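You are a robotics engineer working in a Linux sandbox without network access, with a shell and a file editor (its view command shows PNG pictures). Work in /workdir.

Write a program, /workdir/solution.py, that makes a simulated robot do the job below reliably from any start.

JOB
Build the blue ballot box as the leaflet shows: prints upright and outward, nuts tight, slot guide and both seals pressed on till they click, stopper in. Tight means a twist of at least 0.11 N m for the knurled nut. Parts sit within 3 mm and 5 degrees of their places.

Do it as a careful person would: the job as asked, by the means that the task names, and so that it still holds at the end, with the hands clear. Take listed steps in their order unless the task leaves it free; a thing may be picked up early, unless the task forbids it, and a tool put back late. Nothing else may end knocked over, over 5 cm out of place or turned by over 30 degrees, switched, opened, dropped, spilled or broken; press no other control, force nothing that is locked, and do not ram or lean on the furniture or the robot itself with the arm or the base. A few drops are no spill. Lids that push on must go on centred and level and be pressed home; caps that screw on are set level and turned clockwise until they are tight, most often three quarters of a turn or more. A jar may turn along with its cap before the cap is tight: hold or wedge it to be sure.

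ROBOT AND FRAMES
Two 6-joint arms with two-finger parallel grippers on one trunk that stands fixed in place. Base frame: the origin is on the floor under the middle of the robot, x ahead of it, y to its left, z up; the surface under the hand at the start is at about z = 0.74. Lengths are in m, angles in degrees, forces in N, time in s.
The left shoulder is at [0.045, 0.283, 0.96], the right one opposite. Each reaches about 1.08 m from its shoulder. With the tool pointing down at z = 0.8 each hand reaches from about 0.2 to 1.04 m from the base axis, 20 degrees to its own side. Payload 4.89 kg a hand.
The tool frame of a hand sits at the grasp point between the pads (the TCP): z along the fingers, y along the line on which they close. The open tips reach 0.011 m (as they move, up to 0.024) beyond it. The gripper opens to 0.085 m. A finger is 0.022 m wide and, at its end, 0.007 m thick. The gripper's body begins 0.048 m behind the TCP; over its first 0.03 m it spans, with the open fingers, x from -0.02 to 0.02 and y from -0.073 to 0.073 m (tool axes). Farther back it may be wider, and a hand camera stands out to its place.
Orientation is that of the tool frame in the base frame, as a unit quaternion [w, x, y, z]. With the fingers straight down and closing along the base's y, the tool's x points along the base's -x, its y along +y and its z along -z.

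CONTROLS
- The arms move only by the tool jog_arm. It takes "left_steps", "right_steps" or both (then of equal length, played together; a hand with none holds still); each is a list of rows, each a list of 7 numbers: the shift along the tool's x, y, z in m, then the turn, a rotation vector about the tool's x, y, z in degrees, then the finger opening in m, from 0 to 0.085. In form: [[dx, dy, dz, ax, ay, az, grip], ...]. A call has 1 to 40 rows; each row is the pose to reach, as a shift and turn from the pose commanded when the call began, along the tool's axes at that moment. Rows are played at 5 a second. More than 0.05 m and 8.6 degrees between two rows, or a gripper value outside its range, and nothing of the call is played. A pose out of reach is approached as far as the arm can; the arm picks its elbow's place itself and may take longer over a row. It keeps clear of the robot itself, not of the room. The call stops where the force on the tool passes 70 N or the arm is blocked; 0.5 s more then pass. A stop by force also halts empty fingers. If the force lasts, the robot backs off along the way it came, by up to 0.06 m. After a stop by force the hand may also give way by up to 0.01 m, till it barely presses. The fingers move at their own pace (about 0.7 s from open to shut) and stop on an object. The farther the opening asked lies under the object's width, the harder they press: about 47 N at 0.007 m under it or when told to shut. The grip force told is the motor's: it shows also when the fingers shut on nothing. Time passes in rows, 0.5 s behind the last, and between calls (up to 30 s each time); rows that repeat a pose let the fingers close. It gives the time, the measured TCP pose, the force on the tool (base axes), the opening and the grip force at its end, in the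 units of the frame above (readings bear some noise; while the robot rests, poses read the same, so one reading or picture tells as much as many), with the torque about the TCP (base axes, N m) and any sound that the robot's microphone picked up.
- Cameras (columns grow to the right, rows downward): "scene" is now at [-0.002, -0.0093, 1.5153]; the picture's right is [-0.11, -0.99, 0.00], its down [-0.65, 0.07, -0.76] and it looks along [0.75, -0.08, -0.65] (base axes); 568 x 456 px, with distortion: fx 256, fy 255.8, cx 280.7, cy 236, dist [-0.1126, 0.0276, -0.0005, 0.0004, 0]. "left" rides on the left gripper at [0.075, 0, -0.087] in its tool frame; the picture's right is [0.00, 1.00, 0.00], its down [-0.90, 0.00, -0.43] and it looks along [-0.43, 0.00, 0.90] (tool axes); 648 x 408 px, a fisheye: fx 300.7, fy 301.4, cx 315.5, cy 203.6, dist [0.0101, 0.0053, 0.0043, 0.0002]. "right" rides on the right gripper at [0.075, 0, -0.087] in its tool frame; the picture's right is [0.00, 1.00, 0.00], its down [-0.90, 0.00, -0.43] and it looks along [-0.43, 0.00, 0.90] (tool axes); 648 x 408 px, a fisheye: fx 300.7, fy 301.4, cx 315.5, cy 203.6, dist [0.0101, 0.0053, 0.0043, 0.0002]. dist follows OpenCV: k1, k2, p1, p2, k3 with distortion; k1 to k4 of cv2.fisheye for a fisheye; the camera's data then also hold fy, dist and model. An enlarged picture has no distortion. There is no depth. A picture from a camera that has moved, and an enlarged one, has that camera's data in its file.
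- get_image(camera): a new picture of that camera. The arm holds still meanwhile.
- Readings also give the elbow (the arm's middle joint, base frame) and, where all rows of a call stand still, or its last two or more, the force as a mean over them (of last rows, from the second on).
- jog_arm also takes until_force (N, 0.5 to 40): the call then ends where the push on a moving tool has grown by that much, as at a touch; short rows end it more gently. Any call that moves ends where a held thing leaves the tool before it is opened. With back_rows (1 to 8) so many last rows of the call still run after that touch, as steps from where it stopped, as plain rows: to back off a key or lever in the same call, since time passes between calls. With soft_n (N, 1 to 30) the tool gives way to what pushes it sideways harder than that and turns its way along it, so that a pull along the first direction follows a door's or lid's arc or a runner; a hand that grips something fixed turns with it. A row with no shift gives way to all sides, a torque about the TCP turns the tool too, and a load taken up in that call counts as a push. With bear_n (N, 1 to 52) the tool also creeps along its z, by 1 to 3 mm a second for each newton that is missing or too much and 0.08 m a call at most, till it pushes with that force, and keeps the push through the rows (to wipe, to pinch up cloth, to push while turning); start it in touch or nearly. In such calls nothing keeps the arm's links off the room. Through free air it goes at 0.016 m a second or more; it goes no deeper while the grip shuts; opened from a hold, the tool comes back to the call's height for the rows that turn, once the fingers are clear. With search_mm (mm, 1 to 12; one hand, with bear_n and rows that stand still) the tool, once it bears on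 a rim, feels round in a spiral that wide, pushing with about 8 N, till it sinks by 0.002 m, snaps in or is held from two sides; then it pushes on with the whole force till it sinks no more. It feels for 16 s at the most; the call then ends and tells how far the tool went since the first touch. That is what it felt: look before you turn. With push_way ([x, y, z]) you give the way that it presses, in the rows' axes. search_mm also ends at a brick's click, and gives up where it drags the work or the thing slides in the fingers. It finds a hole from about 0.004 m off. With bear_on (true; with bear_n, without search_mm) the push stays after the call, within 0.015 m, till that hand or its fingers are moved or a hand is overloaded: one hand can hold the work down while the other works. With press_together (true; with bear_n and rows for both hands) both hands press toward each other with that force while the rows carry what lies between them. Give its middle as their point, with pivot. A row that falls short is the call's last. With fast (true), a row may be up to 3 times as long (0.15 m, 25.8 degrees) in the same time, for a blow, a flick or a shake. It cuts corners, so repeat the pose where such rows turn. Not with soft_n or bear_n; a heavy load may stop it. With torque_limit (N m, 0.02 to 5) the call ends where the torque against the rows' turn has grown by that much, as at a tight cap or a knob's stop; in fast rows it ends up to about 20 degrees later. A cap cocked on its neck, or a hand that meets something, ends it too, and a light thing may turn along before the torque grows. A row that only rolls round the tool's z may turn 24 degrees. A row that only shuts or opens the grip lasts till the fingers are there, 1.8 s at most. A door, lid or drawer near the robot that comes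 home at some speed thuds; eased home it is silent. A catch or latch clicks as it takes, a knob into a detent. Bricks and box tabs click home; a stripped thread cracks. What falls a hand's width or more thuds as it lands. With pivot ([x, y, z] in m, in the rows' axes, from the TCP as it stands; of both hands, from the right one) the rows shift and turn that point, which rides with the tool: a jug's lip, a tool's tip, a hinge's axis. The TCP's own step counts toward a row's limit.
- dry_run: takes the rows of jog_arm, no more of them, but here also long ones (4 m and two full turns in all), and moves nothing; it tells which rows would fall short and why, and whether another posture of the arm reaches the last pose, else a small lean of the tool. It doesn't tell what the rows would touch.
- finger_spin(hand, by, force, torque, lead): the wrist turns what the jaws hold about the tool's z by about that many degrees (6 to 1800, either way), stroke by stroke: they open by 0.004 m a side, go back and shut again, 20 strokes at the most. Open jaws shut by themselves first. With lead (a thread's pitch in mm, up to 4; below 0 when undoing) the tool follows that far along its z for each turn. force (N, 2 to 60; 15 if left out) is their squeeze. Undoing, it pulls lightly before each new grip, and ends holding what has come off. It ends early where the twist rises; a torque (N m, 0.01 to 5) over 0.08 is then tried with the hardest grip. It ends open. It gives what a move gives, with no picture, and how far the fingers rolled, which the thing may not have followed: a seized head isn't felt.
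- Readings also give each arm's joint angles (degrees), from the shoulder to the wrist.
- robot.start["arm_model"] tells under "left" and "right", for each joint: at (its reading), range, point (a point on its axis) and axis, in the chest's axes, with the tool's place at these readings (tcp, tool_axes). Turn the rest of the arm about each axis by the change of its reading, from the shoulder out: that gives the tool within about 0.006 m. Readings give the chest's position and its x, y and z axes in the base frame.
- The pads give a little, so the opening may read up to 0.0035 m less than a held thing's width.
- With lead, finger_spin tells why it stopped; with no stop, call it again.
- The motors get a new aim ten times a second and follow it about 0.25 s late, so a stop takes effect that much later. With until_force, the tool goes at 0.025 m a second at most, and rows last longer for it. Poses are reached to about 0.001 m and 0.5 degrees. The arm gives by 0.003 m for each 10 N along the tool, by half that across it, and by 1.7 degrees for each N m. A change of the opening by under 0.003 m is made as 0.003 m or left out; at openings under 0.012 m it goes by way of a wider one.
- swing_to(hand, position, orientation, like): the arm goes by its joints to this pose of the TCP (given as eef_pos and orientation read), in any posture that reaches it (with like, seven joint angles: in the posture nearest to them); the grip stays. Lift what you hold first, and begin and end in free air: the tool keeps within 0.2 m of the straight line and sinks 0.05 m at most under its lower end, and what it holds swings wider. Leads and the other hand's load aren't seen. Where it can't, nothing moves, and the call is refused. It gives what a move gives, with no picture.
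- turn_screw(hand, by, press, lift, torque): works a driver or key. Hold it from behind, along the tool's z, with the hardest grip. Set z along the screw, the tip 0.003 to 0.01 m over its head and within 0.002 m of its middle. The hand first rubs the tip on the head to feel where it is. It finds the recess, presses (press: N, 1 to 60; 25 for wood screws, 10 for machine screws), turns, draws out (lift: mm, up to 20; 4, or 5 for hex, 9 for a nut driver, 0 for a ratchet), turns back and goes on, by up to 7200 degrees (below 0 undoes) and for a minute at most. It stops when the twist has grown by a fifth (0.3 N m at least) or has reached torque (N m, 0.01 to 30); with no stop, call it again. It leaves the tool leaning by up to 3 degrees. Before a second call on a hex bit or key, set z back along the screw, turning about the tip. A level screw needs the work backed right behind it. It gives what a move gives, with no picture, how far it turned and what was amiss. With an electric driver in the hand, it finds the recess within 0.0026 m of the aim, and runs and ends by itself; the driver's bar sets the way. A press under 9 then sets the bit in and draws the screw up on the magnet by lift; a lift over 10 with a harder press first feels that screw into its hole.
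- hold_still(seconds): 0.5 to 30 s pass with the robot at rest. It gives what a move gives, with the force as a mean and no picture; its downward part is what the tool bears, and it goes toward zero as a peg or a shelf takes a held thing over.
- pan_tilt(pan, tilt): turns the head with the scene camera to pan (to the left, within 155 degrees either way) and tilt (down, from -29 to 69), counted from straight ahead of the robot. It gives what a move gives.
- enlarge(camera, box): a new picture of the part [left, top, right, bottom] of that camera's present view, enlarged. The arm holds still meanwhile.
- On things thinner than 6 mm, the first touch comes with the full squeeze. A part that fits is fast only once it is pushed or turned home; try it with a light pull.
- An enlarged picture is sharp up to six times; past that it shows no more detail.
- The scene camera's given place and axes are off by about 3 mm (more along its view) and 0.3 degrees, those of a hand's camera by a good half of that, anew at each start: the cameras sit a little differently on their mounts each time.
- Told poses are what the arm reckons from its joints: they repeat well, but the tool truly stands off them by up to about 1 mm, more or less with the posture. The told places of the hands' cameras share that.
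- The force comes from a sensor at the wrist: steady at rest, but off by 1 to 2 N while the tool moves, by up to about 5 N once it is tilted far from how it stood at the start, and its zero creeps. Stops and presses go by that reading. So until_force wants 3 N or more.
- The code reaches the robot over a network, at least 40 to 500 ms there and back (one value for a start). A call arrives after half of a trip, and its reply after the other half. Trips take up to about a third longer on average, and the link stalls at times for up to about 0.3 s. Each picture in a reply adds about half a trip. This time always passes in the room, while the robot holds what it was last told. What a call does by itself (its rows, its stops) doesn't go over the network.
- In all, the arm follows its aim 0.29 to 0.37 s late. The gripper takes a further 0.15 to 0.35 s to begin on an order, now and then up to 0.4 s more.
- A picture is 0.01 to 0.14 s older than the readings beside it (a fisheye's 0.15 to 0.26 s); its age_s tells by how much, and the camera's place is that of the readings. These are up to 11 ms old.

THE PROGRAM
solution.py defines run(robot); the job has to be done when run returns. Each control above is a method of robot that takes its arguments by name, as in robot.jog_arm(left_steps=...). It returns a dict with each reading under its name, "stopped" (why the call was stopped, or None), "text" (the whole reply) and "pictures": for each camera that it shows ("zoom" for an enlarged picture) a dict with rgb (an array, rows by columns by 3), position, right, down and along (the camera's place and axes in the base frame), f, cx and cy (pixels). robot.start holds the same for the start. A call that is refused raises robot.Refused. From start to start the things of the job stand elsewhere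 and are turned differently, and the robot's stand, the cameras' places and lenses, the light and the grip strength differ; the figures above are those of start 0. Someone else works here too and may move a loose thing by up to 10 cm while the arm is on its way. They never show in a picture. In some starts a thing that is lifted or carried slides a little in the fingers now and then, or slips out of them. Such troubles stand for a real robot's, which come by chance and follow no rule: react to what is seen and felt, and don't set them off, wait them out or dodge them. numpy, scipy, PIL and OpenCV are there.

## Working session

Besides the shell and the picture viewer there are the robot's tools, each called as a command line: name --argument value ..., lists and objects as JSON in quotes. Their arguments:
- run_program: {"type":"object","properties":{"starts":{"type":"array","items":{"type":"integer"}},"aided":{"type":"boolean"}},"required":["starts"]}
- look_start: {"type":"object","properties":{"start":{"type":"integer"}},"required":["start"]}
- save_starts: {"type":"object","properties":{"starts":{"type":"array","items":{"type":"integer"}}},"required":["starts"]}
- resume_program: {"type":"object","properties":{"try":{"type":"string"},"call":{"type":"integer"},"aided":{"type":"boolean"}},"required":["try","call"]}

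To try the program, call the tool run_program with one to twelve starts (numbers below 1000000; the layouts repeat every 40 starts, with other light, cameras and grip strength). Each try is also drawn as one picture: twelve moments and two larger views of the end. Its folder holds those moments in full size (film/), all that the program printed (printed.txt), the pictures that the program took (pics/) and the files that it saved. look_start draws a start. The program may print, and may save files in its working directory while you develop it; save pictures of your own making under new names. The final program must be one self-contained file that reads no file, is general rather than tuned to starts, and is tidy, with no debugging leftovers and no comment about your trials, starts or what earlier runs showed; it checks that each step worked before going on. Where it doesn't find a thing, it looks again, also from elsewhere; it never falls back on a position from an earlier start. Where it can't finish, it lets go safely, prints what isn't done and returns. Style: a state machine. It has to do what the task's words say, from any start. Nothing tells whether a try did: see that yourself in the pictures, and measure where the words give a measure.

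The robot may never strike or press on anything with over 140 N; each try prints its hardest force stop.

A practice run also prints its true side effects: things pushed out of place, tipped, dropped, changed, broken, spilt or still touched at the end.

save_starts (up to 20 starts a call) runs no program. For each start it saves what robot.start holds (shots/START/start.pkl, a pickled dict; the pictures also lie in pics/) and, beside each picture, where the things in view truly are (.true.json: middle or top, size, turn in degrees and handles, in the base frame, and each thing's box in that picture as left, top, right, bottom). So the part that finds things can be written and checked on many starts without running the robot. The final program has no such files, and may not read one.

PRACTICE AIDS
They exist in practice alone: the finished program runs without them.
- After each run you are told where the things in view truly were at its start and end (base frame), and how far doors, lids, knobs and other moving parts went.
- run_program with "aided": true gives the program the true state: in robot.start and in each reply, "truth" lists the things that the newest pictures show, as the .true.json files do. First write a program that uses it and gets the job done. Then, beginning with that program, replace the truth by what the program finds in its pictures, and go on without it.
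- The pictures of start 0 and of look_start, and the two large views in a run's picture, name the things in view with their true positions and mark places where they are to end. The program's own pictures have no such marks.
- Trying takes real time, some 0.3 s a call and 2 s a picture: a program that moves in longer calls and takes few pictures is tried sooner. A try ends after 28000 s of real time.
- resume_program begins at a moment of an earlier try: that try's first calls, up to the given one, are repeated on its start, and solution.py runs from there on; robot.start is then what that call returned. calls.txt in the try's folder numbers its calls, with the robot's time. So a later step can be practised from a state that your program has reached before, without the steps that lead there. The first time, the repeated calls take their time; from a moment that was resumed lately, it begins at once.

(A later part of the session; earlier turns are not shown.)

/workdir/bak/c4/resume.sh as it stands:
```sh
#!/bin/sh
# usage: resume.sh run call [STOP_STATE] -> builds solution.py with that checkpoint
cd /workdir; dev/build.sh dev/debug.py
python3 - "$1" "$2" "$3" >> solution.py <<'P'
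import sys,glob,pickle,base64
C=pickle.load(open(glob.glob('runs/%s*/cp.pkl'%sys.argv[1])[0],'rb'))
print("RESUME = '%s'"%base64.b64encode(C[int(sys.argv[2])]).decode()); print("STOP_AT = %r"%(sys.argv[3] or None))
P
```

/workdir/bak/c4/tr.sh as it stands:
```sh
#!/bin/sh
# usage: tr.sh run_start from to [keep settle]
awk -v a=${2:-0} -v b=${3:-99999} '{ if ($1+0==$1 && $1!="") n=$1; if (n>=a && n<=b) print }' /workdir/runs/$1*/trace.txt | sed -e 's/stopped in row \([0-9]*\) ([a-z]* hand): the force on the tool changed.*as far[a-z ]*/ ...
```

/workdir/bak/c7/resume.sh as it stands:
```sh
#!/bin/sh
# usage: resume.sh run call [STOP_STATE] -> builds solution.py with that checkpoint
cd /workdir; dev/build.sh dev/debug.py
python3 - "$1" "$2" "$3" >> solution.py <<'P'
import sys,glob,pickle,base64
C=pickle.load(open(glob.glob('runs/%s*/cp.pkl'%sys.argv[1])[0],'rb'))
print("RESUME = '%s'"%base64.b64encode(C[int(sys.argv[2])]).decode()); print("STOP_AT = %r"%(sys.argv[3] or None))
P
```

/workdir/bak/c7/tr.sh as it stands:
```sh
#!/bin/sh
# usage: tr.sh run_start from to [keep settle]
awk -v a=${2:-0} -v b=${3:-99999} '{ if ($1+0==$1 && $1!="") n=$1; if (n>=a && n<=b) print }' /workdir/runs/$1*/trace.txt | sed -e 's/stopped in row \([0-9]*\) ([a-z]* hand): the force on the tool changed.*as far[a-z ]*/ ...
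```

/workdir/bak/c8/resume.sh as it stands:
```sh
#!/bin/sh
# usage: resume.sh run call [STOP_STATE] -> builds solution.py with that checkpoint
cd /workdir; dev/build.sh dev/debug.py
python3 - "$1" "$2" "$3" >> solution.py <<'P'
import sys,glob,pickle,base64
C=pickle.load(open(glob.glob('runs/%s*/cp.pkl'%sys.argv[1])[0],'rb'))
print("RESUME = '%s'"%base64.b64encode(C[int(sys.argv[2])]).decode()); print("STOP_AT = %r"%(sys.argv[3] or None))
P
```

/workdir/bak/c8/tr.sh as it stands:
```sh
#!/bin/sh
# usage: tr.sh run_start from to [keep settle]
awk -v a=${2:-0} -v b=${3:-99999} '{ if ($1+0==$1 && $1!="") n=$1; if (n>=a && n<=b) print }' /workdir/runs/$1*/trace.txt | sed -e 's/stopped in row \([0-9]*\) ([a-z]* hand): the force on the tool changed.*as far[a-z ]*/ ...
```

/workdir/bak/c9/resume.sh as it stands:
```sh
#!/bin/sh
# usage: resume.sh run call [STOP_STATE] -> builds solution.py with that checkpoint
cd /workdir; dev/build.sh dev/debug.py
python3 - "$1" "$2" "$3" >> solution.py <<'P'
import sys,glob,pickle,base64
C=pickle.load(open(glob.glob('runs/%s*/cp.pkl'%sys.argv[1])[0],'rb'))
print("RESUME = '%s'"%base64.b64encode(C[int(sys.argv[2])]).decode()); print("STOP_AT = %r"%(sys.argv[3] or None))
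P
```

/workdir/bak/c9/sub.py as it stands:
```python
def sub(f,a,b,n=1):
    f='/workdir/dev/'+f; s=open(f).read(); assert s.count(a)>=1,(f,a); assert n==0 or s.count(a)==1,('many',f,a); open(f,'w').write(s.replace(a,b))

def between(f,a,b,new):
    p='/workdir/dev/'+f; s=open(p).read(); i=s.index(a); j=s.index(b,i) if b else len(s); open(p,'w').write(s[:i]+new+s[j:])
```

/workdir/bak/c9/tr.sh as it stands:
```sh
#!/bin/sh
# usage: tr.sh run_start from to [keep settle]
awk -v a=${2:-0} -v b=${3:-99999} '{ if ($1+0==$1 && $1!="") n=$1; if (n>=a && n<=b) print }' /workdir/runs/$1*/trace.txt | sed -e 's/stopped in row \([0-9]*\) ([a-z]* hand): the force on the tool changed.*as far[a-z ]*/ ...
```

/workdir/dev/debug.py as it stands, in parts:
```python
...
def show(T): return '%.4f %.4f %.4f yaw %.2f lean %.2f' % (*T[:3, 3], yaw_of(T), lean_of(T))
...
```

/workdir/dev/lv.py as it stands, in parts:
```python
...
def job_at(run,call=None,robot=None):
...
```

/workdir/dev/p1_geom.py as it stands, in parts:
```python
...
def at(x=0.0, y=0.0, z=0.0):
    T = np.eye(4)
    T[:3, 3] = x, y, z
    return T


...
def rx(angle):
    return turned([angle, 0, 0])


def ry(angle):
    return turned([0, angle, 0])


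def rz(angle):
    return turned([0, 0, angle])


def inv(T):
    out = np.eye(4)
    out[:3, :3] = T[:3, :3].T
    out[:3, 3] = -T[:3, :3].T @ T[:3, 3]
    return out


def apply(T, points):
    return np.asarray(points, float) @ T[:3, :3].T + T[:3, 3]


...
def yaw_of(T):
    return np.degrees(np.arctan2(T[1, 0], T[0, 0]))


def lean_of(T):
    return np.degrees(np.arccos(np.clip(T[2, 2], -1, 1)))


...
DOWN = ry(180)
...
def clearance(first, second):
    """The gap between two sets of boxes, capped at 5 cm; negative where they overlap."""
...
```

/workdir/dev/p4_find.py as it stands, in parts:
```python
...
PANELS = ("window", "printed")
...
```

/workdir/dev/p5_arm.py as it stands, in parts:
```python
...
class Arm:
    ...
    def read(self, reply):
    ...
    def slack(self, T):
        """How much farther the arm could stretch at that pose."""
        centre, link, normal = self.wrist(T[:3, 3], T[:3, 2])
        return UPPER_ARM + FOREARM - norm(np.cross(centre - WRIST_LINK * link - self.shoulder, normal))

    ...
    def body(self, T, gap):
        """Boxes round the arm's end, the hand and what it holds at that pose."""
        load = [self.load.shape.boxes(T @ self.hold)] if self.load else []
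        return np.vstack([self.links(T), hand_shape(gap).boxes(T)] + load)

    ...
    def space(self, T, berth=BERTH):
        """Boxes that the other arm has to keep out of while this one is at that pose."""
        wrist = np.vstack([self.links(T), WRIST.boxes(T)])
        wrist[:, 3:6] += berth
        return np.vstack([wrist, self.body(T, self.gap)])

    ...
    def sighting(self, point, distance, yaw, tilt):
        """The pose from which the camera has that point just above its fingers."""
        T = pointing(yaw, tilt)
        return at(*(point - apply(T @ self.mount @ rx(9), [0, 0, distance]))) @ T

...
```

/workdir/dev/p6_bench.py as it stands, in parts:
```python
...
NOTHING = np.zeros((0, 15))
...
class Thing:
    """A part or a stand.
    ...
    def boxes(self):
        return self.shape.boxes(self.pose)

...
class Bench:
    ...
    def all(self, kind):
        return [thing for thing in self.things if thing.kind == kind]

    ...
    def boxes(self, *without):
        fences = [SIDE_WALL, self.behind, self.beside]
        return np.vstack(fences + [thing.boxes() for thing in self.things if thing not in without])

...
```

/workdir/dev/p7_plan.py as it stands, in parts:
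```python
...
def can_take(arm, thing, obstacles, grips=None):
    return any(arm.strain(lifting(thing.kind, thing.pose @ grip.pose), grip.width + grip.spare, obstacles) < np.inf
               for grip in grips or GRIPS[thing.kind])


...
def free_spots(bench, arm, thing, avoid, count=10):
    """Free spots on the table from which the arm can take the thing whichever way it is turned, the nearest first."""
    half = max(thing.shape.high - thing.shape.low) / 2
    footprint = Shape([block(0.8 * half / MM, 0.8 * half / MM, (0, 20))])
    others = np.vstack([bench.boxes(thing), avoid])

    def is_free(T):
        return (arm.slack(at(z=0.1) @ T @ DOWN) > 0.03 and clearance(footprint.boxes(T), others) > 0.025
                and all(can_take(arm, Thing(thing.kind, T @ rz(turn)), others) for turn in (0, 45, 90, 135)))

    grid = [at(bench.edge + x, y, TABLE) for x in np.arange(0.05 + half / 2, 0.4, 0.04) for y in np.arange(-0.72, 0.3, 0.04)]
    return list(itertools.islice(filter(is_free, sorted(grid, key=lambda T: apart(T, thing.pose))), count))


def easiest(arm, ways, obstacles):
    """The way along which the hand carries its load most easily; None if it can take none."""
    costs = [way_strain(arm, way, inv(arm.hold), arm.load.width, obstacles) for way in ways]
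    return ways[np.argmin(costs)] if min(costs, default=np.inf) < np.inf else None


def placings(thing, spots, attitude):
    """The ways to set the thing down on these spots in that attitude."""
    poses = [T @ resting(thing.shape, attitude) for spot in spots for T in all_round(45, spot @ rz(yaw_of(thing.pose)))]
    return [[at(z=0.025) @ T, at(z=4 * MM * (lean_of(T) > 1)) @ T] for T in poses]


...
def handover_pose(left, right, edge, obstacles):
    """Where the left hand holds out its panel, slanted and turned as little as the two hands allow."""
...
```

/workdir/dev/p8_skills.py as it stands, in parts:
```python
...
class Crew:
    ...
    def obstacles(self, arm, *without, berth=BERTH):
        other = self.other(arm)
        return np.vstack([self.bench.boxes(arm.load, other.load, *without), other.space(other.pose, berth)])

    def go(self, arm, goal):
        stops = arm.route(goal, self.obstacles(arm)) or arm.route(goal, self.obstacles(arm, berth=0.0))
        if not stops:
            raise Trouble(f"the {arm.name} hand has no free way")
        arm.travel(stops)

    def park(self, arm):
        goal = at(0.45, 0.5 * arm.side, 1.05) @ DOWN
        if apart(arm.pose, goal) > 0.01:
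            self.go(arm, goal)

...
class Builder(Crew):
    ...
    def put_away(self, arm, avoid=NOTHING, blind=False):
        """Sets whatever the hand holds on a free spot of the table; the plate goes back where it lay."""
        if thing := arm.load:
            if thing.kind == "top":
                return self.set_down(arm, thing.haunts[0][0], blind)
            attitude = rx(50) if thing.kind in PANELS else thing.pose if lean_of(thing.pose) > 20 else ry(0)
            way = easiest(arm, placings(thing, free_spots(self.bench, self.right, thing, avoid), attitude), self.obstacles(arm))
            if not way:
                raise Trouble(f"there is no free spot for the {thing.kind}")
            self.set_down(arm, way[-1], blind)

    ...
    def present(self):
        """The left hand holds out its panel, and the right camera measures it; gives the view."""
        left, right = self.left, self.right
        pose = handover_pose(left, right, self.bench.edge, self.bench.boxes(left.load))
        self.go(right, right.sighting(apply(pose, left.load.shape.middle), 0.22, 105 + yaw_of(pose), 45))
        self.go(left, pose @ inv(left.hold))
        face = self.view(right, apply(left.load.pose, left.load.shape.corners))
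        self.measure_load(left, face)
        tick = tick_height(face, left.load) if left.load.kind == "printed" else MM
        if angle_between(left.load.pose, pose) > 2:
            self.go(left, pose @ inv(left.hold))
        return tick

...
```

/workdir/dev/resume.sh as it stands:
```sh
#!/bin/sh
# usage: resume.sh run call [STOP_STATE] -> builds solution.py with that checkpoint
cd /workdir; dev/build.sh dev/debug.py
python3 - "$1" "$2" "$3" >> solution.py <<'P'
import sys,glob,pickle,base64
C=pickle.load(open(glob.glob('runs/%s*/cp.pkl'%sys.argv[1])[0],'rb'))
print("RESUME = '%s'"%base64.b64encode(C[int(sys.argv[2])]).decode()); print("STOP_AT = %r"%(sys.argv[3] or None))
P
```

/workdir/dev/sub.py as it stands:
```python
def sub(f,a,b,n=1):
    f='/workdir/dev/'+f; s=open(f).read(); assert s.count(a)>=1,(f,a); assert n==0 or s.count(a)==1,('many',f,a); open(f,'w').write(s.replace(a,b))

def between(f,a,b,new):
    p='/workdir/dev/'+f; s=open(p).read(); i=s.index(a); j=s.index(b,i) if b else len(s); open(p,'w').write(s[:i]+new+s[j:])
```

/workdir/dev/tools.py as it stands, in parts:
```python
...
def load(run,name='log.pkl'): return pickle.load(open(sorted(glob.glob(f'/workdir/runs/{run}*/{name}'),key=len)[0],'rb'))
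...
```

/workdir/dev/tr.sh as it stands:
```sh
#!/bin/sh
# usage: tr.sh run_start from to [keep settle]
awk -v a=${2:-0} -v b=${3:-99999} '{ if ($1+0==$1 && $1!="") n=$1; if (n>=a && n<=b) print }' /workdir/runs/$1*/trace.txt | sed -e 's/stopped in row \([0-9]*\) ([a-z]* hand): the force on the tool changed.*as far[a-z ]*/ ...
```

```bash
cd /workdir && cat dev/p4_find.py
```

```text
# ---------------------------------------------------------------- finding things

MAP_CORNER, MAP_SIZE = np.array([0.54, -0.85]), (580, 1250)
TINTS = {"blue": ((-2.0, 0.45), (-0.1, 3.0)), "yellow": ((-0.15, -4.0), (0.35, -0.52)),
         "red": ((0.42, -0.35), (3.0, 0.6)), "wood": ((0.1, -0.52), (0.42, -0.12)),
         "teal": ((-0.8, 0.0), (-0.13, 0.42)), "white": ((-0.22, 0.08), (0.0, 0.32)),
         "table": ((-0.08, -0.08), (0.08, 0.08))}
RESTING = np.array([2 * MM, 2 * MM, 0.4 * MM, 0.15, 0.15, 1.5])
RACK_SLOTS = [at(0, y * MM, 8 * MM) for y in (-54, -18, 18, 54)]
RACK_PANELS = ["window", "window", "printed", "printed"]
SHAPES = {"base": BASE, "post": POST, "window": WINDOW, "printed": PRINTED, "top": TOP, "nut": NUT, "seal": SEAL,
          "guide": GUIDE, "stopper": STOPPER, "holder": HOLDER, "rack": RACK, "stand": STAND}


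def from_above(view, image, height):
    """The image as a map of the level that high over the table, at 1 mm a pixel."""
    middle = view.on_level(view.centre, TABLE + height)
    square = middle + 0.05 * np.array([(i, j, 0) for i, j in SIGNS])
    cells = (square[:, :2] - MAP_CORNER) / MM
    warp = cv2.getPerspectiveTransform(np.float32(view.project(square)), np.float32(cells))
    return cv2.warpPerspective(np.float32(image), warp, MAP_SIZE)


def tinted(view, name):
    """Where the picture has that tint against the table's, and where it is bright enough to tell."""
    logs = np.log(view.smooth + 2)
    ratios, light = logs[..., ::2] - logs[..., 1:2], view.smooth.max(2)
    plain = (norm(ratios - [0.11, -0.18]) < 0.15) & (light > 60)
    if not plain.any():
        return plain, plain
    ratios -= np.median(ratios[plain], 0)
    clear = light > (0.42 if name == "red" else 0.3) * np.median(light[plain])
    return clear & (ratios > TINTS[name][0]).all(2) & (ratios < TINTS[name][1]).all(2), clear


def table_edge(views):
    """How far ahead the table begins."""
    votes = sum(from_above(view, np.dstack([tinted(view, "table")[0], view.rgb[..., 0] >= 0]), 0.0) for view in views)
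    plain, seen = votes.sum(0).T
    return MAP_CORNER[0] + np.argmax(plain > 0.5 * seen + 1) * MM


def patches(views, name, height, lengths, widths):
    """Table poses, x along their length, of the patches that have that tint and size (mm)."""
    votes = sum(from_above(view, np.dstack(tinted(view, name)), height) for view in views)
    mask = cv2.morphologyEx(np.uint8(votes[..., 0] > 0.4 * votes[..., 1] + 0.05), cv2.MORPH_OPEN, np.ones((3, 3)))
    poses = []
    for contour in cv2.findContours(mask, cv2.RETR_EXTERNAL, cv2.CHAIN_APPROX_SIMPLE)[0]:
        middle, size, angle = cv2.minAreaRect(contour)
        if lengths[0] < max(size) < lengths[1] and widths[0] < min(size) < widths[1]:
            poses.append(at(*(MAP_CORNER + np.multiply(middle, MM)), TABLE) @ rz(angle + 90 * (size[1] > size[0])))
    return poses


def bores(views, height, screens):
    """Places of small dark holes with a brighter ring all round, that high over the table and not part of a screen."""
    ring, places = cv2.circle(np.zeros((11, 11), np.uint8), (5, 5), 5, 1), []
    for view in views:
        grey = from_above(view, view.smooth.mean(2), height)
        darkness = (cv2.erode(grey, ring) - cv2.blur(grey, (3, 3))) / (cv2.dilate(grey, ring) + 20)
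        for cell in np.argwhere((darkness > 0.22) & (darkness == cv2.dilate(darkness, np.ones((15, 15))))):
            place = at(*(MAP_CORNER + cell[::-1] * MM), TABLE)
            hole = apply(place, [[0, 0, height], [0, 0, height - 12 * MM]])
            if not hidden(hole, view.eye, screens).any() and all(apart(place, other) > 2 * MM for other in places):
                places.append(place)
    return places


def facing(views, shape, pose, count=2):
    """The views that show most of the shape, the best first."""
    def merit(view):
        uv = view.project(apply(pose, shape.corners))
        return view.inside(uv, 10).mean() - 0.3 * norm(uv.mean(0) - view.centre) / view.size[0]
    ranked = sorted(views, key=merit, reverse=True)[:count]
    return ranked[:1] + [view for view in ranked[1:] if merit(view) > 0.6]


def overlap(view, shape, pose, tint):
    """How well the shape's silhouette agrees with the patch of that tint round it, from 0 to 1."""
    drawn = view.silhouette(shape.solids, pose)
    near = cv2.distanceTransform(1 - drawn, cv2.DIST_L2, 3) < 0.012 / view.pixel(pose[:3, 3])
    patch = tinted(view, tint)[0] & near
    return (patch & drawn).sum() / max(1, (patch | drawn).sum())


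def best_fit(views, shape, guesses, screens=(), tint=None):
    """The best of the fits from these pairs of pose and spread, with its share."""
    def merit(fit):
        return fit[1] + (3 * overlap(facing(views, shape, fit[0])[0], shape, fit[0], tint) if tint else 0)
    return max((locate(facing(views, shape, pose), shape, pose, spread, screens) for pose, spread in guesses), key=merit)


def stopper_guesses(T):
    """It may stand on the table or in its stand, or lie on either side."""
    standing = [(T @ at(z=z * MM), RESTING * [1, 1, 1.5, 6, 10, 1]) for z in (1, 7)]
    lying = [(T @ at(z=9 * MM) @ rx(s * 90) @ at(z=-14 * MM), RESTING * [1, 0.4, 5, 20, 10, 0.1]) for s in (-1, 1)]
    return standing + lying


def candidates(kind, views, screens):
    """For each place where such a thing may be, the poses and spreads worth fitting."""
    if kind in ("base", "top"):
        return [[(T @ rz(turn), RESTING) for turn in (0, 180)[:1 + (kind == "top")]]
                for T in patches(views, "blue", 8 * MM, (190, 250), (140, 195))]
    if kind == "guide":
        return [[(T, RESTING)] for T in patches(views, "yellow", 16 * MM, (90, 130), (15, 45))]
    if kind == "stopper":
        return [stopper_guesses(T) for T in patches(views, "red", 16 * MM, (75, 125), (8, 45))]
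    if kind == "seal":
        return [[(T, RESTING)] for T in patches(views, "red", 12 * MM, (10, 30), (9, 24))]
    if kind == "stand":
        return [[(T, RESTING * [2, 2, 1, 1, 1, 2])] for T in patches(views, "wood", 10 * MM, (95, 140), (22, 58))]
    if kind == "nut":
        return [[(T, RESTING * [0.5, 0.5, 1, 1, 1, 0.01])] for T in bores(views, 14 * MM, screens)]
    if kind == "post":
        return [[(T @ at(z=10 * MM), RESTING * [0.5, 0.5, 1, 2, 2, 15])] for T in bores(views, 120 * MM, screens)]
    wide = RESTING * [8, 8, 1, 1, 1, 5]
    by_foot = [[(T @ rz(turn) @ at(y=y * MM), wide) for turn in range(0, 360, 90) for y in (0, 40)]
               for T in patches(views, "wood", 8 * MM, (135, 215), (60, 215))]
    by_windows = [[(T @ rz(turn) @ at(y=36 * MM), wide) for turn in (0, 180)]
                  for view in views for T in patches([view], "teal", 70 * MM, (90, 170), (25, 140))]
    return by_foot + by_windows


FULL_RACK = Shape(RACK.solids + [SHAPES[kind].moved(slot).solids[0] for slot, kind in zip(RACK_SLOTS, RACK_PANELS)])


def find(kind, views, screens, edge):
    """The poses of all such things in the views, each with the share of its edges seen, the best first."""
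    shape = FULL_RACK if kind == "rack" else SHAPES[kind]
    places = [guesses for guesses in candidates(kind, views, screens) if guesses[0][0][0, 3] > edge + 6 * MM]
    tint = "red" if kind == "stopper" else None
    fits = sorted((best_fit(views, shape, guesses, screens, tint) for guesses in places), key=lambda fit: -fit[1])
    return [fit for k, fit in enumerate(fits) if all(apart(fit[0], other[0]) > 12 * MM for other in fits[:k])]


# ---------------------------------------------------------------- finding what has fallen

ROUND = ("nut", "seal")
PANELS = ("window", "printed")
LOOKS = {**SHAPES, "nut": KNURLED}
TINT_OF = {"seal": "red", "stopper": "red", "guide": "yellow", "window": "teal", "printed": "white"}
SHINY = ("post", "nut")
LEANING = [rx(90), rx(70), rx(45), rx(15), rx(90) @ rz(90) @ rx(-20)]
ATTITUDES = {"post": [ry(0), ry(90), ry(82)], "nut": [ry(0), ry(59), ry(90), ry(180)], "seal": [ry(0), ry(90), ry(180)],
             "guide": [rx(0), rx(47), rx(90), rx(180), ry(90)], "stopper": [rx(0), rx(61), rx(102), rx(180)],
             "top": [rx(0), rx(20), rx(45)], "window": LEANING, "printed": LEANING}


def resting(shape, attitude):
    """The pose in which the shape rests in that attitude, with its middle over the origin."""
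    return at(*-apply(attitude, shape.middle)[:2], -apply(attitude, shape.points)[:, 2].min()) @ attitude


def spread_of(kind, pose, shift, rise, turn, tilt):
    """A spread along and about a thing's axes, from those in the level and out of it (mm and degrees)."""
    steep = np.abs(pose[2, :3])
    flat = np.sqrt(np.maximum(0, 1 - steep ** 2))
    turns = np.hypot(steep * turn, flat * tilt) * [1, 1, 0.001 if kind in ROUND else 1]
    return np.concatenate([np.hypot(flat * shift, steep * rise) * MM, turns])


def sweep(views, kind, ground, count):
    """The likeliest poses of such a thing, in each attitude at each of the best few places, and their pitch in pixels."""
    shape, view = LOOKS[kind], views[0]
    size = norm(shape.high - shape.low)
    pitch = np.clip(size / 25, 2 * MM, 7 * MM)
    middle = view.on_level(view.size / 2, TABLE)
    line = np.arange(-0.22, 0.22, pitch)
    places = ground(middle[:2] + np.stack(np.meshgrid(line, line), -1).reshape(-1, 2))
    pixel = view.pixel(middle)
    window = (int(size / pixel),) * 2
    bends = cv2.blur(norm(view.edge_field(1)), window) - norm(cv2.blur(view.edge_field(1), window))
    places = places[np.all([each.inside(each.project(places)) for each in views], 0)]
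    places = places[bends[tuple(np.int32(view.project(places))[:, ::-1].T)] > 0.7 * pixel / size]
    if not len(places):
        return [], pitch / pixel
    shifts = np.zeros((len(places) + 1, 4, 4))
    shifts[:, :3, 3] = places = np.insert(places, (len(places) + 1) // 2, places.mean(0), 0)
    tables = []
    for attitude in ATTITUDES[kind]:
        plumb = abs(attitude[2, 2]) > 0.99
        period = 1 if plumb and kind in ROUND else 180 if plumb else 360
        poses = [rz(yaw) @ resting(shape, attitude) for yaw in np.arange(0, period, np.degrees(2 * pitch / size))]
        scores = [sum(rank(each, shape, T + shifts, (), pitch / pixel / 2, 70) for each in views) for T in poses]
        tables.append((poses, np.array(scores)))
    best, guesses = np.max([scores.max(0) for _, scores in tables], 0), []
    while len(guesses) < count * len(tables) and best.max() > 0:
        near = norm(places - places[best.argmax()]) < max(0.012, size / 5)
        for poses, scores in tables:
            turn, place = np.unravel_index(np.where(near, scores, -9).argmax(), scores.shape)
            guesses.append(at(*places[place]) @ poses[turn])
        best[near] = 0
    return guesses, pitch / pixel


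def evidence(view, kind, pose):
    """How well the edges bear out such a thing there, weighed by the share of the edges near by that it accounts for.

    A lying post counts for less, since any straight edge looks a little like one.
    """
    shape, pixel = LOOKS[kind], view.pixel(pose[:3, 3])
    length = 5 * len(outline(view, shape, pose, ())[0]) * pixel / norm(shape.high - shape.low)
    away = cv2.distanceTransform(1 - view.silhouette(shape.solids, pose), cv2.DIST_L2, 3)
    edges = norm(view.edge_field(1)) ** 2
    own = edges[away < 2 + MM / pixel].sum() / (edges[away < 8 * MM / pixel].sum() + 1)
    mimicked = kind == "post" and abs(pose[2, 2]) < 0.9
    return own ** 2 * length / (1 + 2 * mimicked) * (rank(view, shape, pose[None], (), 0.35 * MM / pixel)[0] - 0.15)


def fallen(kind, views, ground, hints):
    """The pose of such a thing, however it lies, and the evidence for it; hints are poses to try besides."""
    shape = SHAPES[kind]

    def weighed(pose, spread, reach, weight):
        pose, share = refine(views, shape, pose, spread, (), reach)
        return pose, weight * share * np.mean([evidence(view, kind, pose) for view in views])

    def fit(pose, reach):
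        loose = spread_of(kind, pose, 5, 5 if len(views) > 1 else 2, 8, 8)
        propped = anneal(views, LOOKS[kind], pose, loose, 0.3 * reach)
        return max(weighed(pose, spread_of(kind, pose, 3, 0.4, 8, 0.15), reach, 1.0),
                   weighed(propped, loose, 0.3 * reach, 0.85), key=lambda fit: fit[1])

    guesses, pitch = sweep(views, kind, ground, 4 if len(views) == 1 else 1)
    guesses += [locate(views, shape, T, spread_of(kind, T, 2, 1.5, 10, 1), (), 2)[0] for T in hints]
    best = max((fit(pose, 1.2 * pitch) for pose in guesses), key=lambda fit: fit[1], default=None)
    if best is None:
        return None, 0.0
    twins = [best[0] @ at(*shape.middle) @ turn @ at(*-shape.middle) for turn in (rx(0), rx(180), ry(180))]
    return max([best] + [fit(pose, 0.6 * pitch) for pose in twins], key=lambda fit: fit[1])
```

```bash
cd /workdir && dev/resume.sh 026_start104 189 TOP && tail -c 200 solution.py
```

```text
p3fbP/NTeUT/zUv+5XZq7v+ujDR/R9dfOsbZno1085rkGz7z5WH/3Qj0RPv9yIF8UjyUSTQb169j+716Bk4sDS8nikqqq6Mh4pTiYaDzi9X68zB6caxKsqqkeMTjX9cjwayR9bWl5cMTY/WhTLHx0pieen15WUlo+KVMWShYdMTlZ3/F91fkRZ'
STOP_AT = 'TOP'
```

resume_program --try "026_start104" --call 189

```text
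start 104: the program ran to its end; ended at 798 s after 129 calls; force stops 0; side effects: none; picture: runs/028_start104/film.png
truly, at the start (base frame, m): ballot box base middle [0.856, -0.128, 0.816], turned 88.0 degrees; corner post middle [0.678, 0.062, 0.805], turned -77.0 degrees; corner post middle [0.691, 0.008, 0.805], turned -77.0 degrees; corner post middle [0.704, -0.047, 0.805], turned -77.0 degrees; corner post middle [0.717, -0.101, 0.805], turned -77.0 degrees; window panel middle [0.834, 0.119, 0.803], turned -84.0 degrees; window panel middle [0.87, 0.123, 0.803], turned -84.0 degrees; printed panel middle [0.906, 0.126, 0.803], turned -84.0 degrees; printed panel middle [0.942, 0.13, 0.803], turned -84.0 degrees; ballot box top plate middle [0.868, -0.454, 0.76], turned -90.0 degrees; slot stopper middle [0.669, -0.574, 0.754], turned -27.0 degrees; slot guide middle [0.852, -0.624, 0.749], turned -5.0 degrees; knurled nut middle [0.702, -0.236, 0.747], turned -45.0 degrees; red seal middle [0.647, -0.402, 0.748], turned -11.0 degrees; knurled nut middle [0.656, -0.197, 0.747], turned 56.0 degrees; red seal middle [0.729, -0.318, 0.748], turned -17.0 degrees
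truly, at the end (base frame, m): ballot box base middle [0.815, -0.21, 0.816], turned 80.0 degrees; corner post middle [0.736, -0.288, 0.805], turned -100.0 degrees; corner post middle [0.864, -0.309, 0.805], turned -99.0 degrees; corner post middle [0.894, -0.132, 0.805], turned -99.0 degrees; corner post middle [0.766, -0.111, 0.805], turned -100.0 degrees; window panel middle [0.83, -0.122, 0.805], turned -9.0 degrees; window panel middle [0.8, -0.299, 0.805], turned 171.0 degrees; printed panel middle [0.879, -0.221, 0.805], turned 80.0 degrees; printed panel middle [0.751, -0.199, 0.805], turned -99.0 degrees; ballot box top plate middle [0.868, -0.454, 0.76], turned -90.0 degrees; slot stopper middle [0.669, -0.574, 0.754], turned -27.0 degrees; slot guide middle [0.852, -0.624, 0.749], turned -5.0 degrees; knurled nut middle [0.702, -0.236, 0.747], turned -45.0 degrees; red seal middle [0.647, -0.402, 0.748], turned -11.0 degrees; knurled nut middle [0.656, -0.197, 0.747], turned 56.0 degrees; red seal middle [0.725, -0.399, 0.748], turned -18.0 degrees
 318  797.8 end wall 1009 cpu 51
```

```bash
cd /workdir && dev/tr.sh 028_start104 189 260 | cut -c1-170 | head -50
```

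```text
 189 0.0 == RECOVER wall 475 cpu 0
 192 484.1 find_again window
 192 484.1 hunt window [0.7216 -0.0107]
 194 486.7 fallen window ['v0'] hints 1 1.74 0.7735 0.0726 0.7605 yaw -175.92 lean 90.06 cpu 7.1
 194 486.7 inspect window 0.7735 0.0726 0.7605 yaw -175.92 lean 90.06
 201 511.1 fallen window ['v1', 'v2', 'v3'] hints 1 2.14 0.7748 0.0739 0.7589 yaw -175.63 lean 90.05 cpu 13.3
 201 511.1 inspect -> 0.7748 0.0739 0.7589 yaw -175.63 lean 90.05
 201 511.1 hunt -> 0.7748 0.0739 0.7589 yaw -175.63 lean 90.05
 201 511.1 == RACK wall 522 cpu 21
 201 511.1 == PANELS wall 522 cpu 21
 201 511.1 stand_by left window at 0.7748 0.0739 0.7589 yaw -175.63 lean 90.05 tilt 34 spare 19
 203 527.1 see v4 window [0.92] [-0. 0.2 0.1] [0.2 -0.1 -0.2]
 205 533.7 pinch -> gap 0.0143
 210 548.5 see v5 other [0.85] [0.4 -3.4 -2.6] [0.3 -1.2 -0. ]
 210 548.5 present -> 0.0010 0.7142 0.0466 0.9187 yaw -90.20 lean 0.80
 212 554.4 see v6 other [0.9] [-0.4 0. 0. ] [0. 1.3 0.6]
 214 559.9 pinch -> gap 0.0027
 220 575.0 see v7 base [] [0.1 0.1 0.2] [0. 0.1 0. ]
 221 575.0 see v8 other [0.84, 0.84] [0. 0.1 -0. ] [0.2 -0. -0.1]
 223 579.7 see v9 other [0.85] [0.3 -0.1 -0.8] [0. 0. -0.]
 223 579.7 see v9 other [0.69, 0.69] [-0.2 0. 0.1] [0. 0. -0.]
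 227 595.3 ! right row 7 (right hand): touch [0.2 0.5 1.2] z 0.8629 gap 0.0027
 227 595.3 insert -> [0.1 -0.1 0.6] [0.2 -0.1 -0.1] f [0.2 0.5 1.2]
 230 598.9 see v10 window [] [1.7 -0.5 0. ] [0.2 -0.5 0. ]
 230 598.9 == RACK wall 655 cpu 29
 230 598.9 == PANELS wall 655 cpu 29
 230 598.9 stand_by left window at 0.8696 0.1226 0.7480 yaw -84.31 lean 0.00 tilt 40 spare 14
 232 601.5 see v11 window [] [-0.3 -0. -0. ] [-0. 0. 0.1]
 234 607.4 pinch -> gap 0.0027
 238 614.6 see v12 other [0.93] [0.4 -1.7 0.6] [0. 0.2 0.4]
 238 614.6 present -> 0.0010 0.7115 0.0485 0.9216 yaw -89.29 lean 0.73
 240 619.5 see v13 other [0.83, 0.83] [0.9 0. -0. ] [0. -0.2 0.1]
 242 625.7 pinch -> gap 0.0027
 247 636.7 see v14 base [] [-0. -0.1 0.1] [-0. 0.2 -0.1]
 248 636.7 see v15 other [0.69, 0.69] [-0.1 -0.6 -0. ] [0.4 -0.1 -0.1]
 250 642.0 see v16 other [0.93] [0.3 0.8 -0.7] [0.1 0.1 0.2]
 250 642.0 see v16 other [0.88] [-0.5 0.1 0. ] [-0. -0.1 -0. ]
 258 661.5 ! right row 7 (right hand): touch [0.5 0.6 0.7] z 0.8627 gap 0.0027
 258 661.5 insert -> [0.1 -0. 0.6] [-0.3 0. 0.3] f [0.5 0.6 0.7]
```

```bash
cd /workdir && dev/resume.sh 027_start143 207 TOP; dev/tr.sh 027_start143 195 215 | cut -c1-170
```

```text
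 195 492.6 take -> gap 0.0027
 199 499.6 see v56 other [0.93] [-1.2 -0.8 0. ] [0. -0. 0.6]
 201 504.5 see v57 other [0.72, 0.72] [0.7 -0. -0. ] [0. 1.9 0.1]
 207 519.6 ! right heard: thud; row 15 (right hand): the held thing left the tool [0. 0.5 0. ] z 1.0447 gap 0.0
 207 519.6 TROUBLE the window has left the fingers | check_load < arrive < travel < _dropping_travel < go < align < fit < fit_next < step
 207 519.6 == RECOVER wall 1032 cpu 139
 210 527.5 find_again window
 210 527.5 hunt window [0.7705 -0.2145]
 212 529.1 fallen window ['v58'] hints 1 0.35 0.9375 -0.1935 0.7405 yaw -102.07 lean 15.00 cpu 15.6
 212 529.1 inspect window 0.9375 -0.1935 0.7405 yaw -102.07 lean 15.00
```

resume_program --try "027_start143" --call 207

```text
start 143: the program ran to its end; ended at 615 s after 29 calls; force stops 0; side effects: bu panel1 is still touched; picture: runs/029_start143/film.png
truly, at the start (base frame, m): ballot box base middle [0.779, -0.125, 0.816], turned 85.0 degrees; corner post middle [0.671, 0.223, 0.805], turned -71.0 degrees; corner post middle [0.689, 0.17, 0.805], turned -71.0 degrees; corner post middle [0.707, 0.117, 0.805], turned -71.0 degrees; corner post middle [0.725, 0.064, 0.805], turned -71.0 degrees; window panel middle [0.817, 0.088, 0.803], turned -85.0 degrees; window panel middle [0.852, 0.091, 0.803], turned -85.0 degrees; printed panel middle [0.888, 0.094, 0.803], turned -85.0 degrees; printed panel middle [0.924, 0.097, 0.803], turned -85.0 degrees; ballot box top plate middle [0.961, -0.514, 0.76], turned -152.0 degrees; slot stopper middle [0.63, -0.415, 0.754], turned 97.0 degrees; slot guide middle [0.731, -0.32, 0.749], turned -103.0 degrees; knurled nut middle [0.635, -0.259, 0.747], turned 76.0 degrees; red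 seal middle [0.731, -0.597, 0.748], turned 155.0 degrees; knurled nut middle [0.816, -0.305, 0.747], turned 148.0 degrees; red seal middle [0.793, -0.362, 0.748], turned -151.0 degrees
truly, at the end (base frame, m): ballot box base middle [0.779, -0.126, 0.816], turned 85.0 degrees; corner post middle [0.852, -0.041, 0.805], turned -95.0 degrees; corner post middle [0.707, -0.21, 0.805], turned -96.0 degrees; corner post middle [0.836, -0.22, 0.805], turned 86.0 degrees; corner post middle [0.722, -0.03, 0.805], turned -95.0 degrees; window panel middle [0.787, -0.036, 0.805], turned 175.0 degrees; window panel middle [0.495, 0.5, 0.976], turned 173.0 degrees; printed panel middle [0.888, 0.094, 0.803], turned -85.0 degrees; printed panel middle [0.924, 0.097, 0.803], turned -85.0 degrees; ballot box top plate middle [0.961, -0.514, 0.76], turned -152.0 degrees; slot stopper middle [0.63, -0.415, 0.754], turned 97.0 degrees; slot guide middle [0.731, -0.32, 0.749], turned -103.0 degrees; knurled nut middle [0.635, -0.259, 0.747], turned 76.0 degrees; red seal middle [0.731, -0.597, 0.748], turned 155.0 degrees; knurled nut middle [0.816, -0.305, 0.747], turned 148.0 degrees; red seal middle [0.793, -0.362, 0.748], turned -151.0 degrees
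PANELS: the right hand has no free way
PANELS: the right hand has no free way
PANELS: the right hand has no free way
PANELS: the right hand has no free way
PANELS: the right hand has no free way
PANELS: the right hand has no free way
PANELS: the right hand has no free way
PANELS: the right hand has no free way
there is no free spot for the window
Not done: 1 x window, 2 x printed, 1 x top, 4 x nut, 2 x seal, 1 x guide, 1 x stopper
 236  614.5 end wall 707 cpu 31
```

```bash
cd /workdir && dev/tr.sh 029_start143 207 260 | cut -c1-190 | head -40
```

```text
 207 0.0 == RECOVER wall 572 cpu 0
 210 527.5 find_again window
 210 527.5 hunt window [0.7705 -0.2145]
 212 529.1 fallen window ['v0'] hints 1 1.37 0.7871 -0.1137 0.7505 yaw -37.53 lean 86.77 cpu 10.3
 212 529.1 inspect window 0.7871 -0.1137 0.7505 yaw -37.53 lean 86.77
 219 553.4 fallen window ['v1', 'v2', 'v3'] hints 1 0.97 0.7871 -0.1144 0.7521 yaw -37.55 lean 86.31 cpu 17.1
 219 553.4 inspect -> 0.7871 -0.1144 0.7521 yaw -37.55 lean 86.31
 219 553.4 hunt -> 0.7871 -0.1144 0.7521 yaw -37.55 lean 86.31
 219 553.4 == RACK wall 631 cpu 29
 219 553.4 == PANELS wall 631 cpu 29
 220 574.4 stand_by left window at 0.7871 -0.1144 0.7521 yaw -37.55 lean 86.31 tilt 44 spare 14
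 222 579.2 see v4 window [0.98] [2.9 -0.5 0.2] [-0.3 -0.3 -0.4]
 224 585.9 pinch -> gap 0.0097
 226 591.4 TROUBLE the right hand has no free way | go < present < pass_panel < fetch < fit < fit_next < step
 226 591.4 == RECOVER wall 675 cpu 30
 227 595.5 == RACK wall 680 cpu 30
 227 595.5 == PANELS wall 680 cpu 30
 227 595.5 TROUBLE the right hand has no free way | go < present < pass_panel < fetch < fit < fit_next < step
 227 595.5 == RECOVER wall 680 cpu 30
 228 597.4 == RACK wall 683 cpu 30
 228 597.4 == PANELS wall 683 cpu 30
 228 597.4 TROUBLE the right hand has no free way | go < present < pass_panel < fetch < fit < fit_next < step
 228 597.4 == RECOVER wall 683 cpu 30
 229 599.0 == RACK wall 685 cpu 30
 229 599.0 == PANELS wall 685 cpu 30
 229 599.0 TROUBLE the right hand has no free way | go < present < pass_panel < fetch < fit < fit_next < step
 229 599.0 == RECOVER wall 685 cpu 30
 230 600.9 == RACK wall 687 cpu 30
 230 600.9 == PANELS wall 687 cpu 30
 230 600.9 TROUBLE the right hand has no free way | go < present < pass_panel < fetch < fit < fit_next < step
 230 600.9 == RECOVER wall 687 cpu 30
 231 602.9 == RACK wall 690 cpu 30
 231 602.9 == PANELS wall 690 cpu 30
 231 602.9 TROUBLE the right hand has no free way | go < present < pass_panel < fetch < fit < fit_next < step
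 231 602.9 == RECOVER wall 690 cpu 30
 232 604.6 == RACK wall 692 cpu 30
 232 604.6 == PANELS wall 692 cpu 30
 232 604.6 TROUBLE the right hand has no free way | go < present < pass_panel < fetch < fit < fit_next < step
 232 604.6 == RECOVER wall 692 cpu 30
 233 606.5 == RACK wall 695 cpu 30
```

View /workdir/runs/029_start143/film.png

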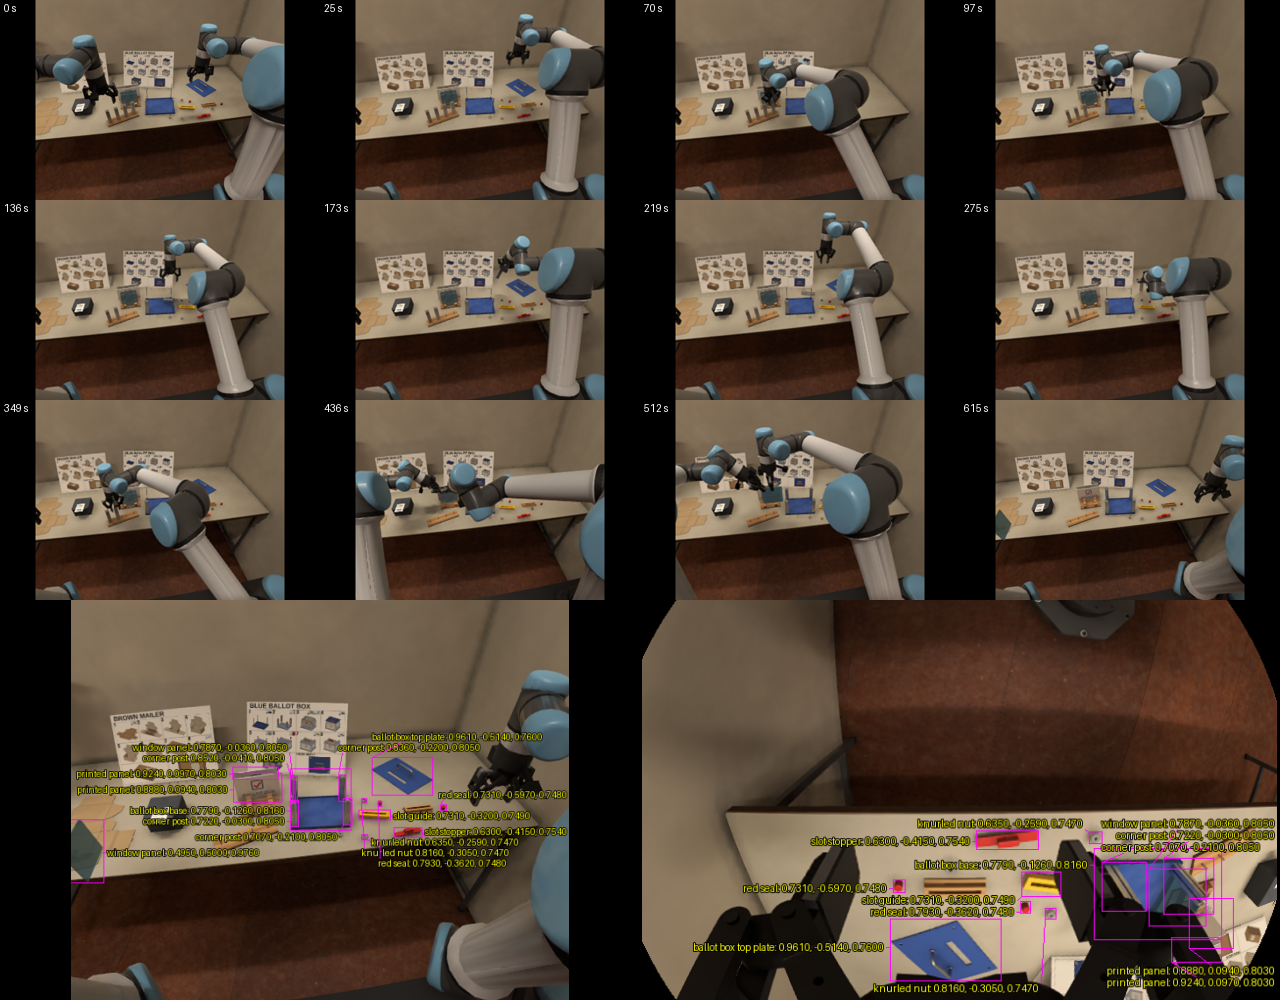

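```bash
cd /workdir && cat dev/lv.py | head -60; cat > /tmp/t.py <<'P'
import sys; sys.argv=['x']
exec(open('/workdir/dev/lv.py').read().split("if __name__")[0])
job=job_at('029_start143',226)
b=job.builder; left,right=b.left,b.right
print(show(left.pose), show(right.pose), left.load.kind)
pose = handover_pose(left, right, b.bench.edge, b.bench.boxes(left.load))
T=right.sighting(apply(pose, left.load.shape.middle), 0.22, 105 + yaw_of(pose), 45)
print(show(pose), clearance(right.body(T,right.gap), left.space(left.pose,0.0)), clearance(right.body(T,right.gap), b.bench.boxes(left.load)))
spots=free_spots(b.bench,right,left.load,NOTHING); print(len(spots))
for att in (rx(50),rx(-50),rx(50)@ry(90),rx(50)@ry(-90),rx(50)@ry(180),left.load.pose):
    print(easiest(left, placings(left.load,spots,att), b.obstacles(left)) is not None)
P
OMP_NUM_THREADS=1 python3 /tmp/t.py
```

```text
exec(open('/workdir/dev/layouts.py').read())
import functools
@functools.lru_cache(8)
def log_of(run): return load(run)
def case(run,i,k=0):
    e=log_of(run)[i]; f=e['fits'][k]; v=view_of(e); v.camera=f['camera']
    shape=Shape([Solid(p,s) for p,s in zip(f['solids'],f.get('sharp',[True]*99))],f['lines']); screens=[(SHAPES[n],T) for n,T in f['screens']]
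    return v,shape,f,screens
def overlay(v,shape,poses,screens,gain=1.4,size=None,crop=False):
    im=np.clip(v.rgb[...,::-1]*gain,0,255).astype(np.uint8); uvs=[]
    for T,col in zip(poses,[(0,255,0),(0,0,255),(255,255,0)]):
        if T is None: continue
        uv=v.project(apply(T,outline(v,shape,T,screens,6)[0])); uvs.append(uv)
        for u,w in uv: cv2.circle(im,(int(u*16),int(w*16)),16,col,-1,cv2.LINE_AA,4)
    if crop:
        a=np.vstack(uvs); o=np.maximum(a.min(0)-25,0).astype(int); h=(a.max(0)+25).astype(int); im=im[o[1]:h[1],o[0]:h[0]]
    if size: s=size/max(im.shape[:2]); im=cv2.resize(im,None,fx=s,fy=s,interpolation=cv2.INTER_AREA if s<1 else cv2.INTER_CUBIC)
    return im
def tile(ims,cols,name='/tmp/m.png',labels=None):
    h=max(i.shape[0] for i in ims); w=max(i.shape[1] for i in ims); rows=-(-len(ims)//cols); out=np.zeros((h*rows,w*cols,3),np.uint8)
    for k,im in enumerate(ims):
        y,x=h*(k//cols),w*(k%cols); out[y:y+im.shape[0],x:x+im.shape[1]]=im
        if labels: cv2.putText(out,labels[k],(x+4,y+18),0,0.6,(0,255,255),2)
    cv2.imwrite(name,out)
def diff(A, B): return '%s %s' % (np.round((A - B)[:3, 3] * 1000, 1), np.round(rotvec_of(A @ inv(B)), 1))
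if __name__=='__main__' and len(sys.argv)>1 and sys.argv[0].endswith('lv.py'):
    ims=[];lab=[]
    for a in sys.argv[1:]:
        run,i,*k=a.split(':'); e=log_of(run)[int(i)]
        if not e['fits'] or k==['r']: im=np.clip(view_of(e).rgb[...,::-1]*1.4,0,255).astype(np.uint8); ims.append(cv2.resize(im,(600,600*im.shape[0]//im.shape[1])))
        else:
            v,shape,f,scr=case(run,int(i),int(k[0]) if k else 0); ims.append(overlay(v,shape,[f['seen'],f['prior']],scr,size=600))
        lab.append(a[-12:])
    tile(ims,min(3,len(ims)),labels=lab)
import zlib
def job_at(run,call=None,robot=None):
    C=load(run,'cp.pkl'); n=max(k for k in C if call is None or k<=call); S=pickle.loads(zlib.decompress(C[n]))
    class R:
        start=start_of(int(run.split('start')[1])); Refused=ValueError
    job=Job(robot or R); b=job.bench; b.__dict__.update(S['bench'],things=[]); th=lambda i: None if i is None else b.things[i]
    for d in S['things']: t=b.add(d['kind'],d['pose']); t.__dict__.update(d,shape=t.shape)
    for t in b.things: t.carrier,t.haunts=th(t.carrier),[(p,th(c)) for p,c in t.haunts]
    for a,d in zip((job.builder.right,job.builder.left),S['arms']): a.__dict__.update(d,robot=robot,load=th(d['load']))
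    for s,d in zip(job.seats,S['seats']): s.__dict__.update(done=d['done'],part=th(d['part']))
    job.state=State[S['state']]; return job
def survey_views(run): return [view_of(e) for i,e in enumerate(log_of(run)[:12]) if i not in (0,5)]Traceback (most recent call last):
  File "/tmp/t.py", line 3, in <module>
    job=job_at('029_start143',226)
        ^^^^^^
NameError: name 'job_at' is not defined
```

```bash
cd /workdir && sed -i "2s/.*/exec(open('\/workdir\/dev\/lv.py').read())\ndef show(T): return '%.4f %.4f %.4f yaw %.2f lean %.2f' % (*T[:3, 3], yaw_of(T), lean_of(T))/" /tmp/t.py && head -3 dev/layouts.py | cut -c1-200; OMP_NUM_THREADS=1 python3 /tmp/t.py
```

```text
exec(open('/workdir/dev/tools.py').read())
KINDS={'ballot box base':'base','ballot box top plate':'top','corner post':'post','knurled nut':'nut','printed panel':'printed','red seal':'seal','slot guide':'guide','slot stopper':'stopper','window 
def start_of(s): return pickle.load(open(f'/workdir/shots/{s%40}/start.pkl','rb'))
0.6790 -0.1492 0.8642 yaw -127.66 lean 135.61 0.4501 -0.4999 1.0499 yaw -180.00 lean 179.74 window
0.7110 0.0850 0.9328 yaw -90.00 lean 40.00 -0.008897392782424289 0.05
0
False
False
False
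False
False
False
```

```bash
cd /workdir && python3 - <<'P'
exec(open('/workdir/dev/sub.py').read())
sub('p8_skills.py','''        self.go(right, right.sighting(apply(pose, left.load.shape.middle), 0.22, 105 + yaw_of(pose), 45))
        self.go(left, pose @ inv(left.hold))
''','''        sight = right.sighting(apply(pose, left.load.shape.middle), 0.22, 105 + yaw_of(pose), 45)
        if clearance(right.body(sight, right.gap), left.space(left.pose)) < 0.012:
            self.park(right)
            self.go(left, pose @ inv(left.hold))
        self.go(right, sight)
        self.go(left, pose @ inv(left.hold))
''')
sub('p8_skills.py','''            attitude = rx(50) if thing.kind in PANELS else thing.pose if lean_of(thing.pose) > 20 else ry(0)
            way = easiest(arm, placings(thing, free_spots(self.bench, self.right, thing, avoid), attitude), self.obstacles(arm))
''','''            attitudes = [thing.pose if lean_of(thing.pose) > 20 else ry(0)]
            if thing.kind in PANELS:
                attitudes = [rx(lean) @ ry(turn) for lean in (55, -55) for turn in range(0, 360, 90)]
            spots = free_spots(self.bench, self.right, thing, avoid)
            way = easiest(arm, [way for T in attitudes for way in placings(thing, spots, T)], self.obstacles(arm))
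''')
sub('p7_plan.py','''    others = np.vstack([bench.boxes(thing), avoid])

    def is_free(T):
        return (arm.slack(at(z=0.1) @ T @ DOWN) > 0.03 and clearance(footprint.boxes(T), others) > 0.025
                and all(can_take(arm, Thing(thing.kind, T @ rz(turn)), others) for turn in (0, 45, 90, 135)))
''','''    others, turns = np.vstack([bench.boxes(thing), avoid]), () if thing.kind in PANELS else (0, 45, 90, 135)

    def is_free(T):
        return (arm.slack(at(z=0.1) @ T @ DOWN) > 0.03 and clearance(footprint.boxes(T), others) > 0.025
                and all(can_take(arm, Thing(thing.kind, T @ rz(turn)), others) for turn in turns))
''')
P
cat >> /tmp/t.py <<'P'
sight=T
for r,c in (('024_start98',None),):
    pass
P
OMP_NUM_THREADS=1 python3 /tmp/t.py; grep -n "def hand_shape" -B12 -A22 dev/p2_shapes.py | head -70
```

```text
0.6790 -0.1492 0.8642 yaw -127.66 lean 135.61 0.4501 -0.4999 1.0499 yaw -180.00 lean 179.74 window
0.7110 0.0850 0.9328 yaw -90.00 lean 40.00 -0.008897392782424289 0.05
10
False
False
False
False
False
False
68-@functools.lru_cache(None)
69-def hand_at(opening):
70-    """The hand at that opening in mm; its first four boxes are the fingers."""
71-    y, z = opening / 2, finger_tip(opening * MM) / MM
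72-    pairs = [(11, y, y + 6.5, z - 38, z), (8, y + 6, y + 14, z - 43, z - 4.5),
73-             (16, y + 1, y + 33, z - 58, z - 41), (20, 4 + y / 2, max(67, y + 33), -95, z - 56)]
74-    seen = [block(x, (s * inner, s * outer), (back, front)) for x, inner, outer, back, front in pairs for s in (-1, 1)]
75-    seen += [block(20, 42, (-100, -47))]
76-    behind = [block(38, 38, (-290, -100)), block((30, 98), 17, (-118, -80)), block((-56, -30), 17, (-120, -82))]
77-    return Shape(seen, bulk=seen + behind)
78-
79-
80:def hand_shape(gap):
81-    return hand_at(round(gap / MM))
```

```bash
cd /workdir && python3 - <<'P'
exec(open('/workdir/dev/sub.py').read())
sub('p8_skills.py','''            attitudes = [thing.pose if lean_of(thing.pose) > 20 else ry(0)]
            if thing.kind in PANELS:
                attitudes = [rx(lean) @ ry(turn) for lean in (55, -55) for turn in range(0, 360, 90)]
            spots = free_spots(self.bench, self.right, thing, avoid)
            way = easiest(arm, [way for T in attitudes for way in placings(thing, spots, T)], self.obstacles(arm))
''','''            if thing.kind in PANELS:
                ways = placings(thing, free_spots(self.bench, arm, thing, avoid), DOWN @ rx(40) @ arm.hold)
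            else:
                attitude = thing.pose if lean_of(thing.pose) > 20 else ry(0)
                ways = placings(thing, free_spots(self.bench, self.right, thing, avoid), attitude)
            way = easiest(arm, ways, self.obstacles(arm))
''')
P
cat >> /tmp/t.py <<'P'
spots=free_spots(b.bench,left,left.load,NOTHING); print([np.round(T[:2,3],2) for T in spots])
print(easiest(left, placings(left.load,spots,DOWN@rx(40)@left.hold), b.obstacles(left)) is not None)
P
OMP_NUM_THREADS=1 python3 /tmp/t.py | tail -2; dev/resume.sh 029_start143 226 TOP
```

```text
[]
False
```

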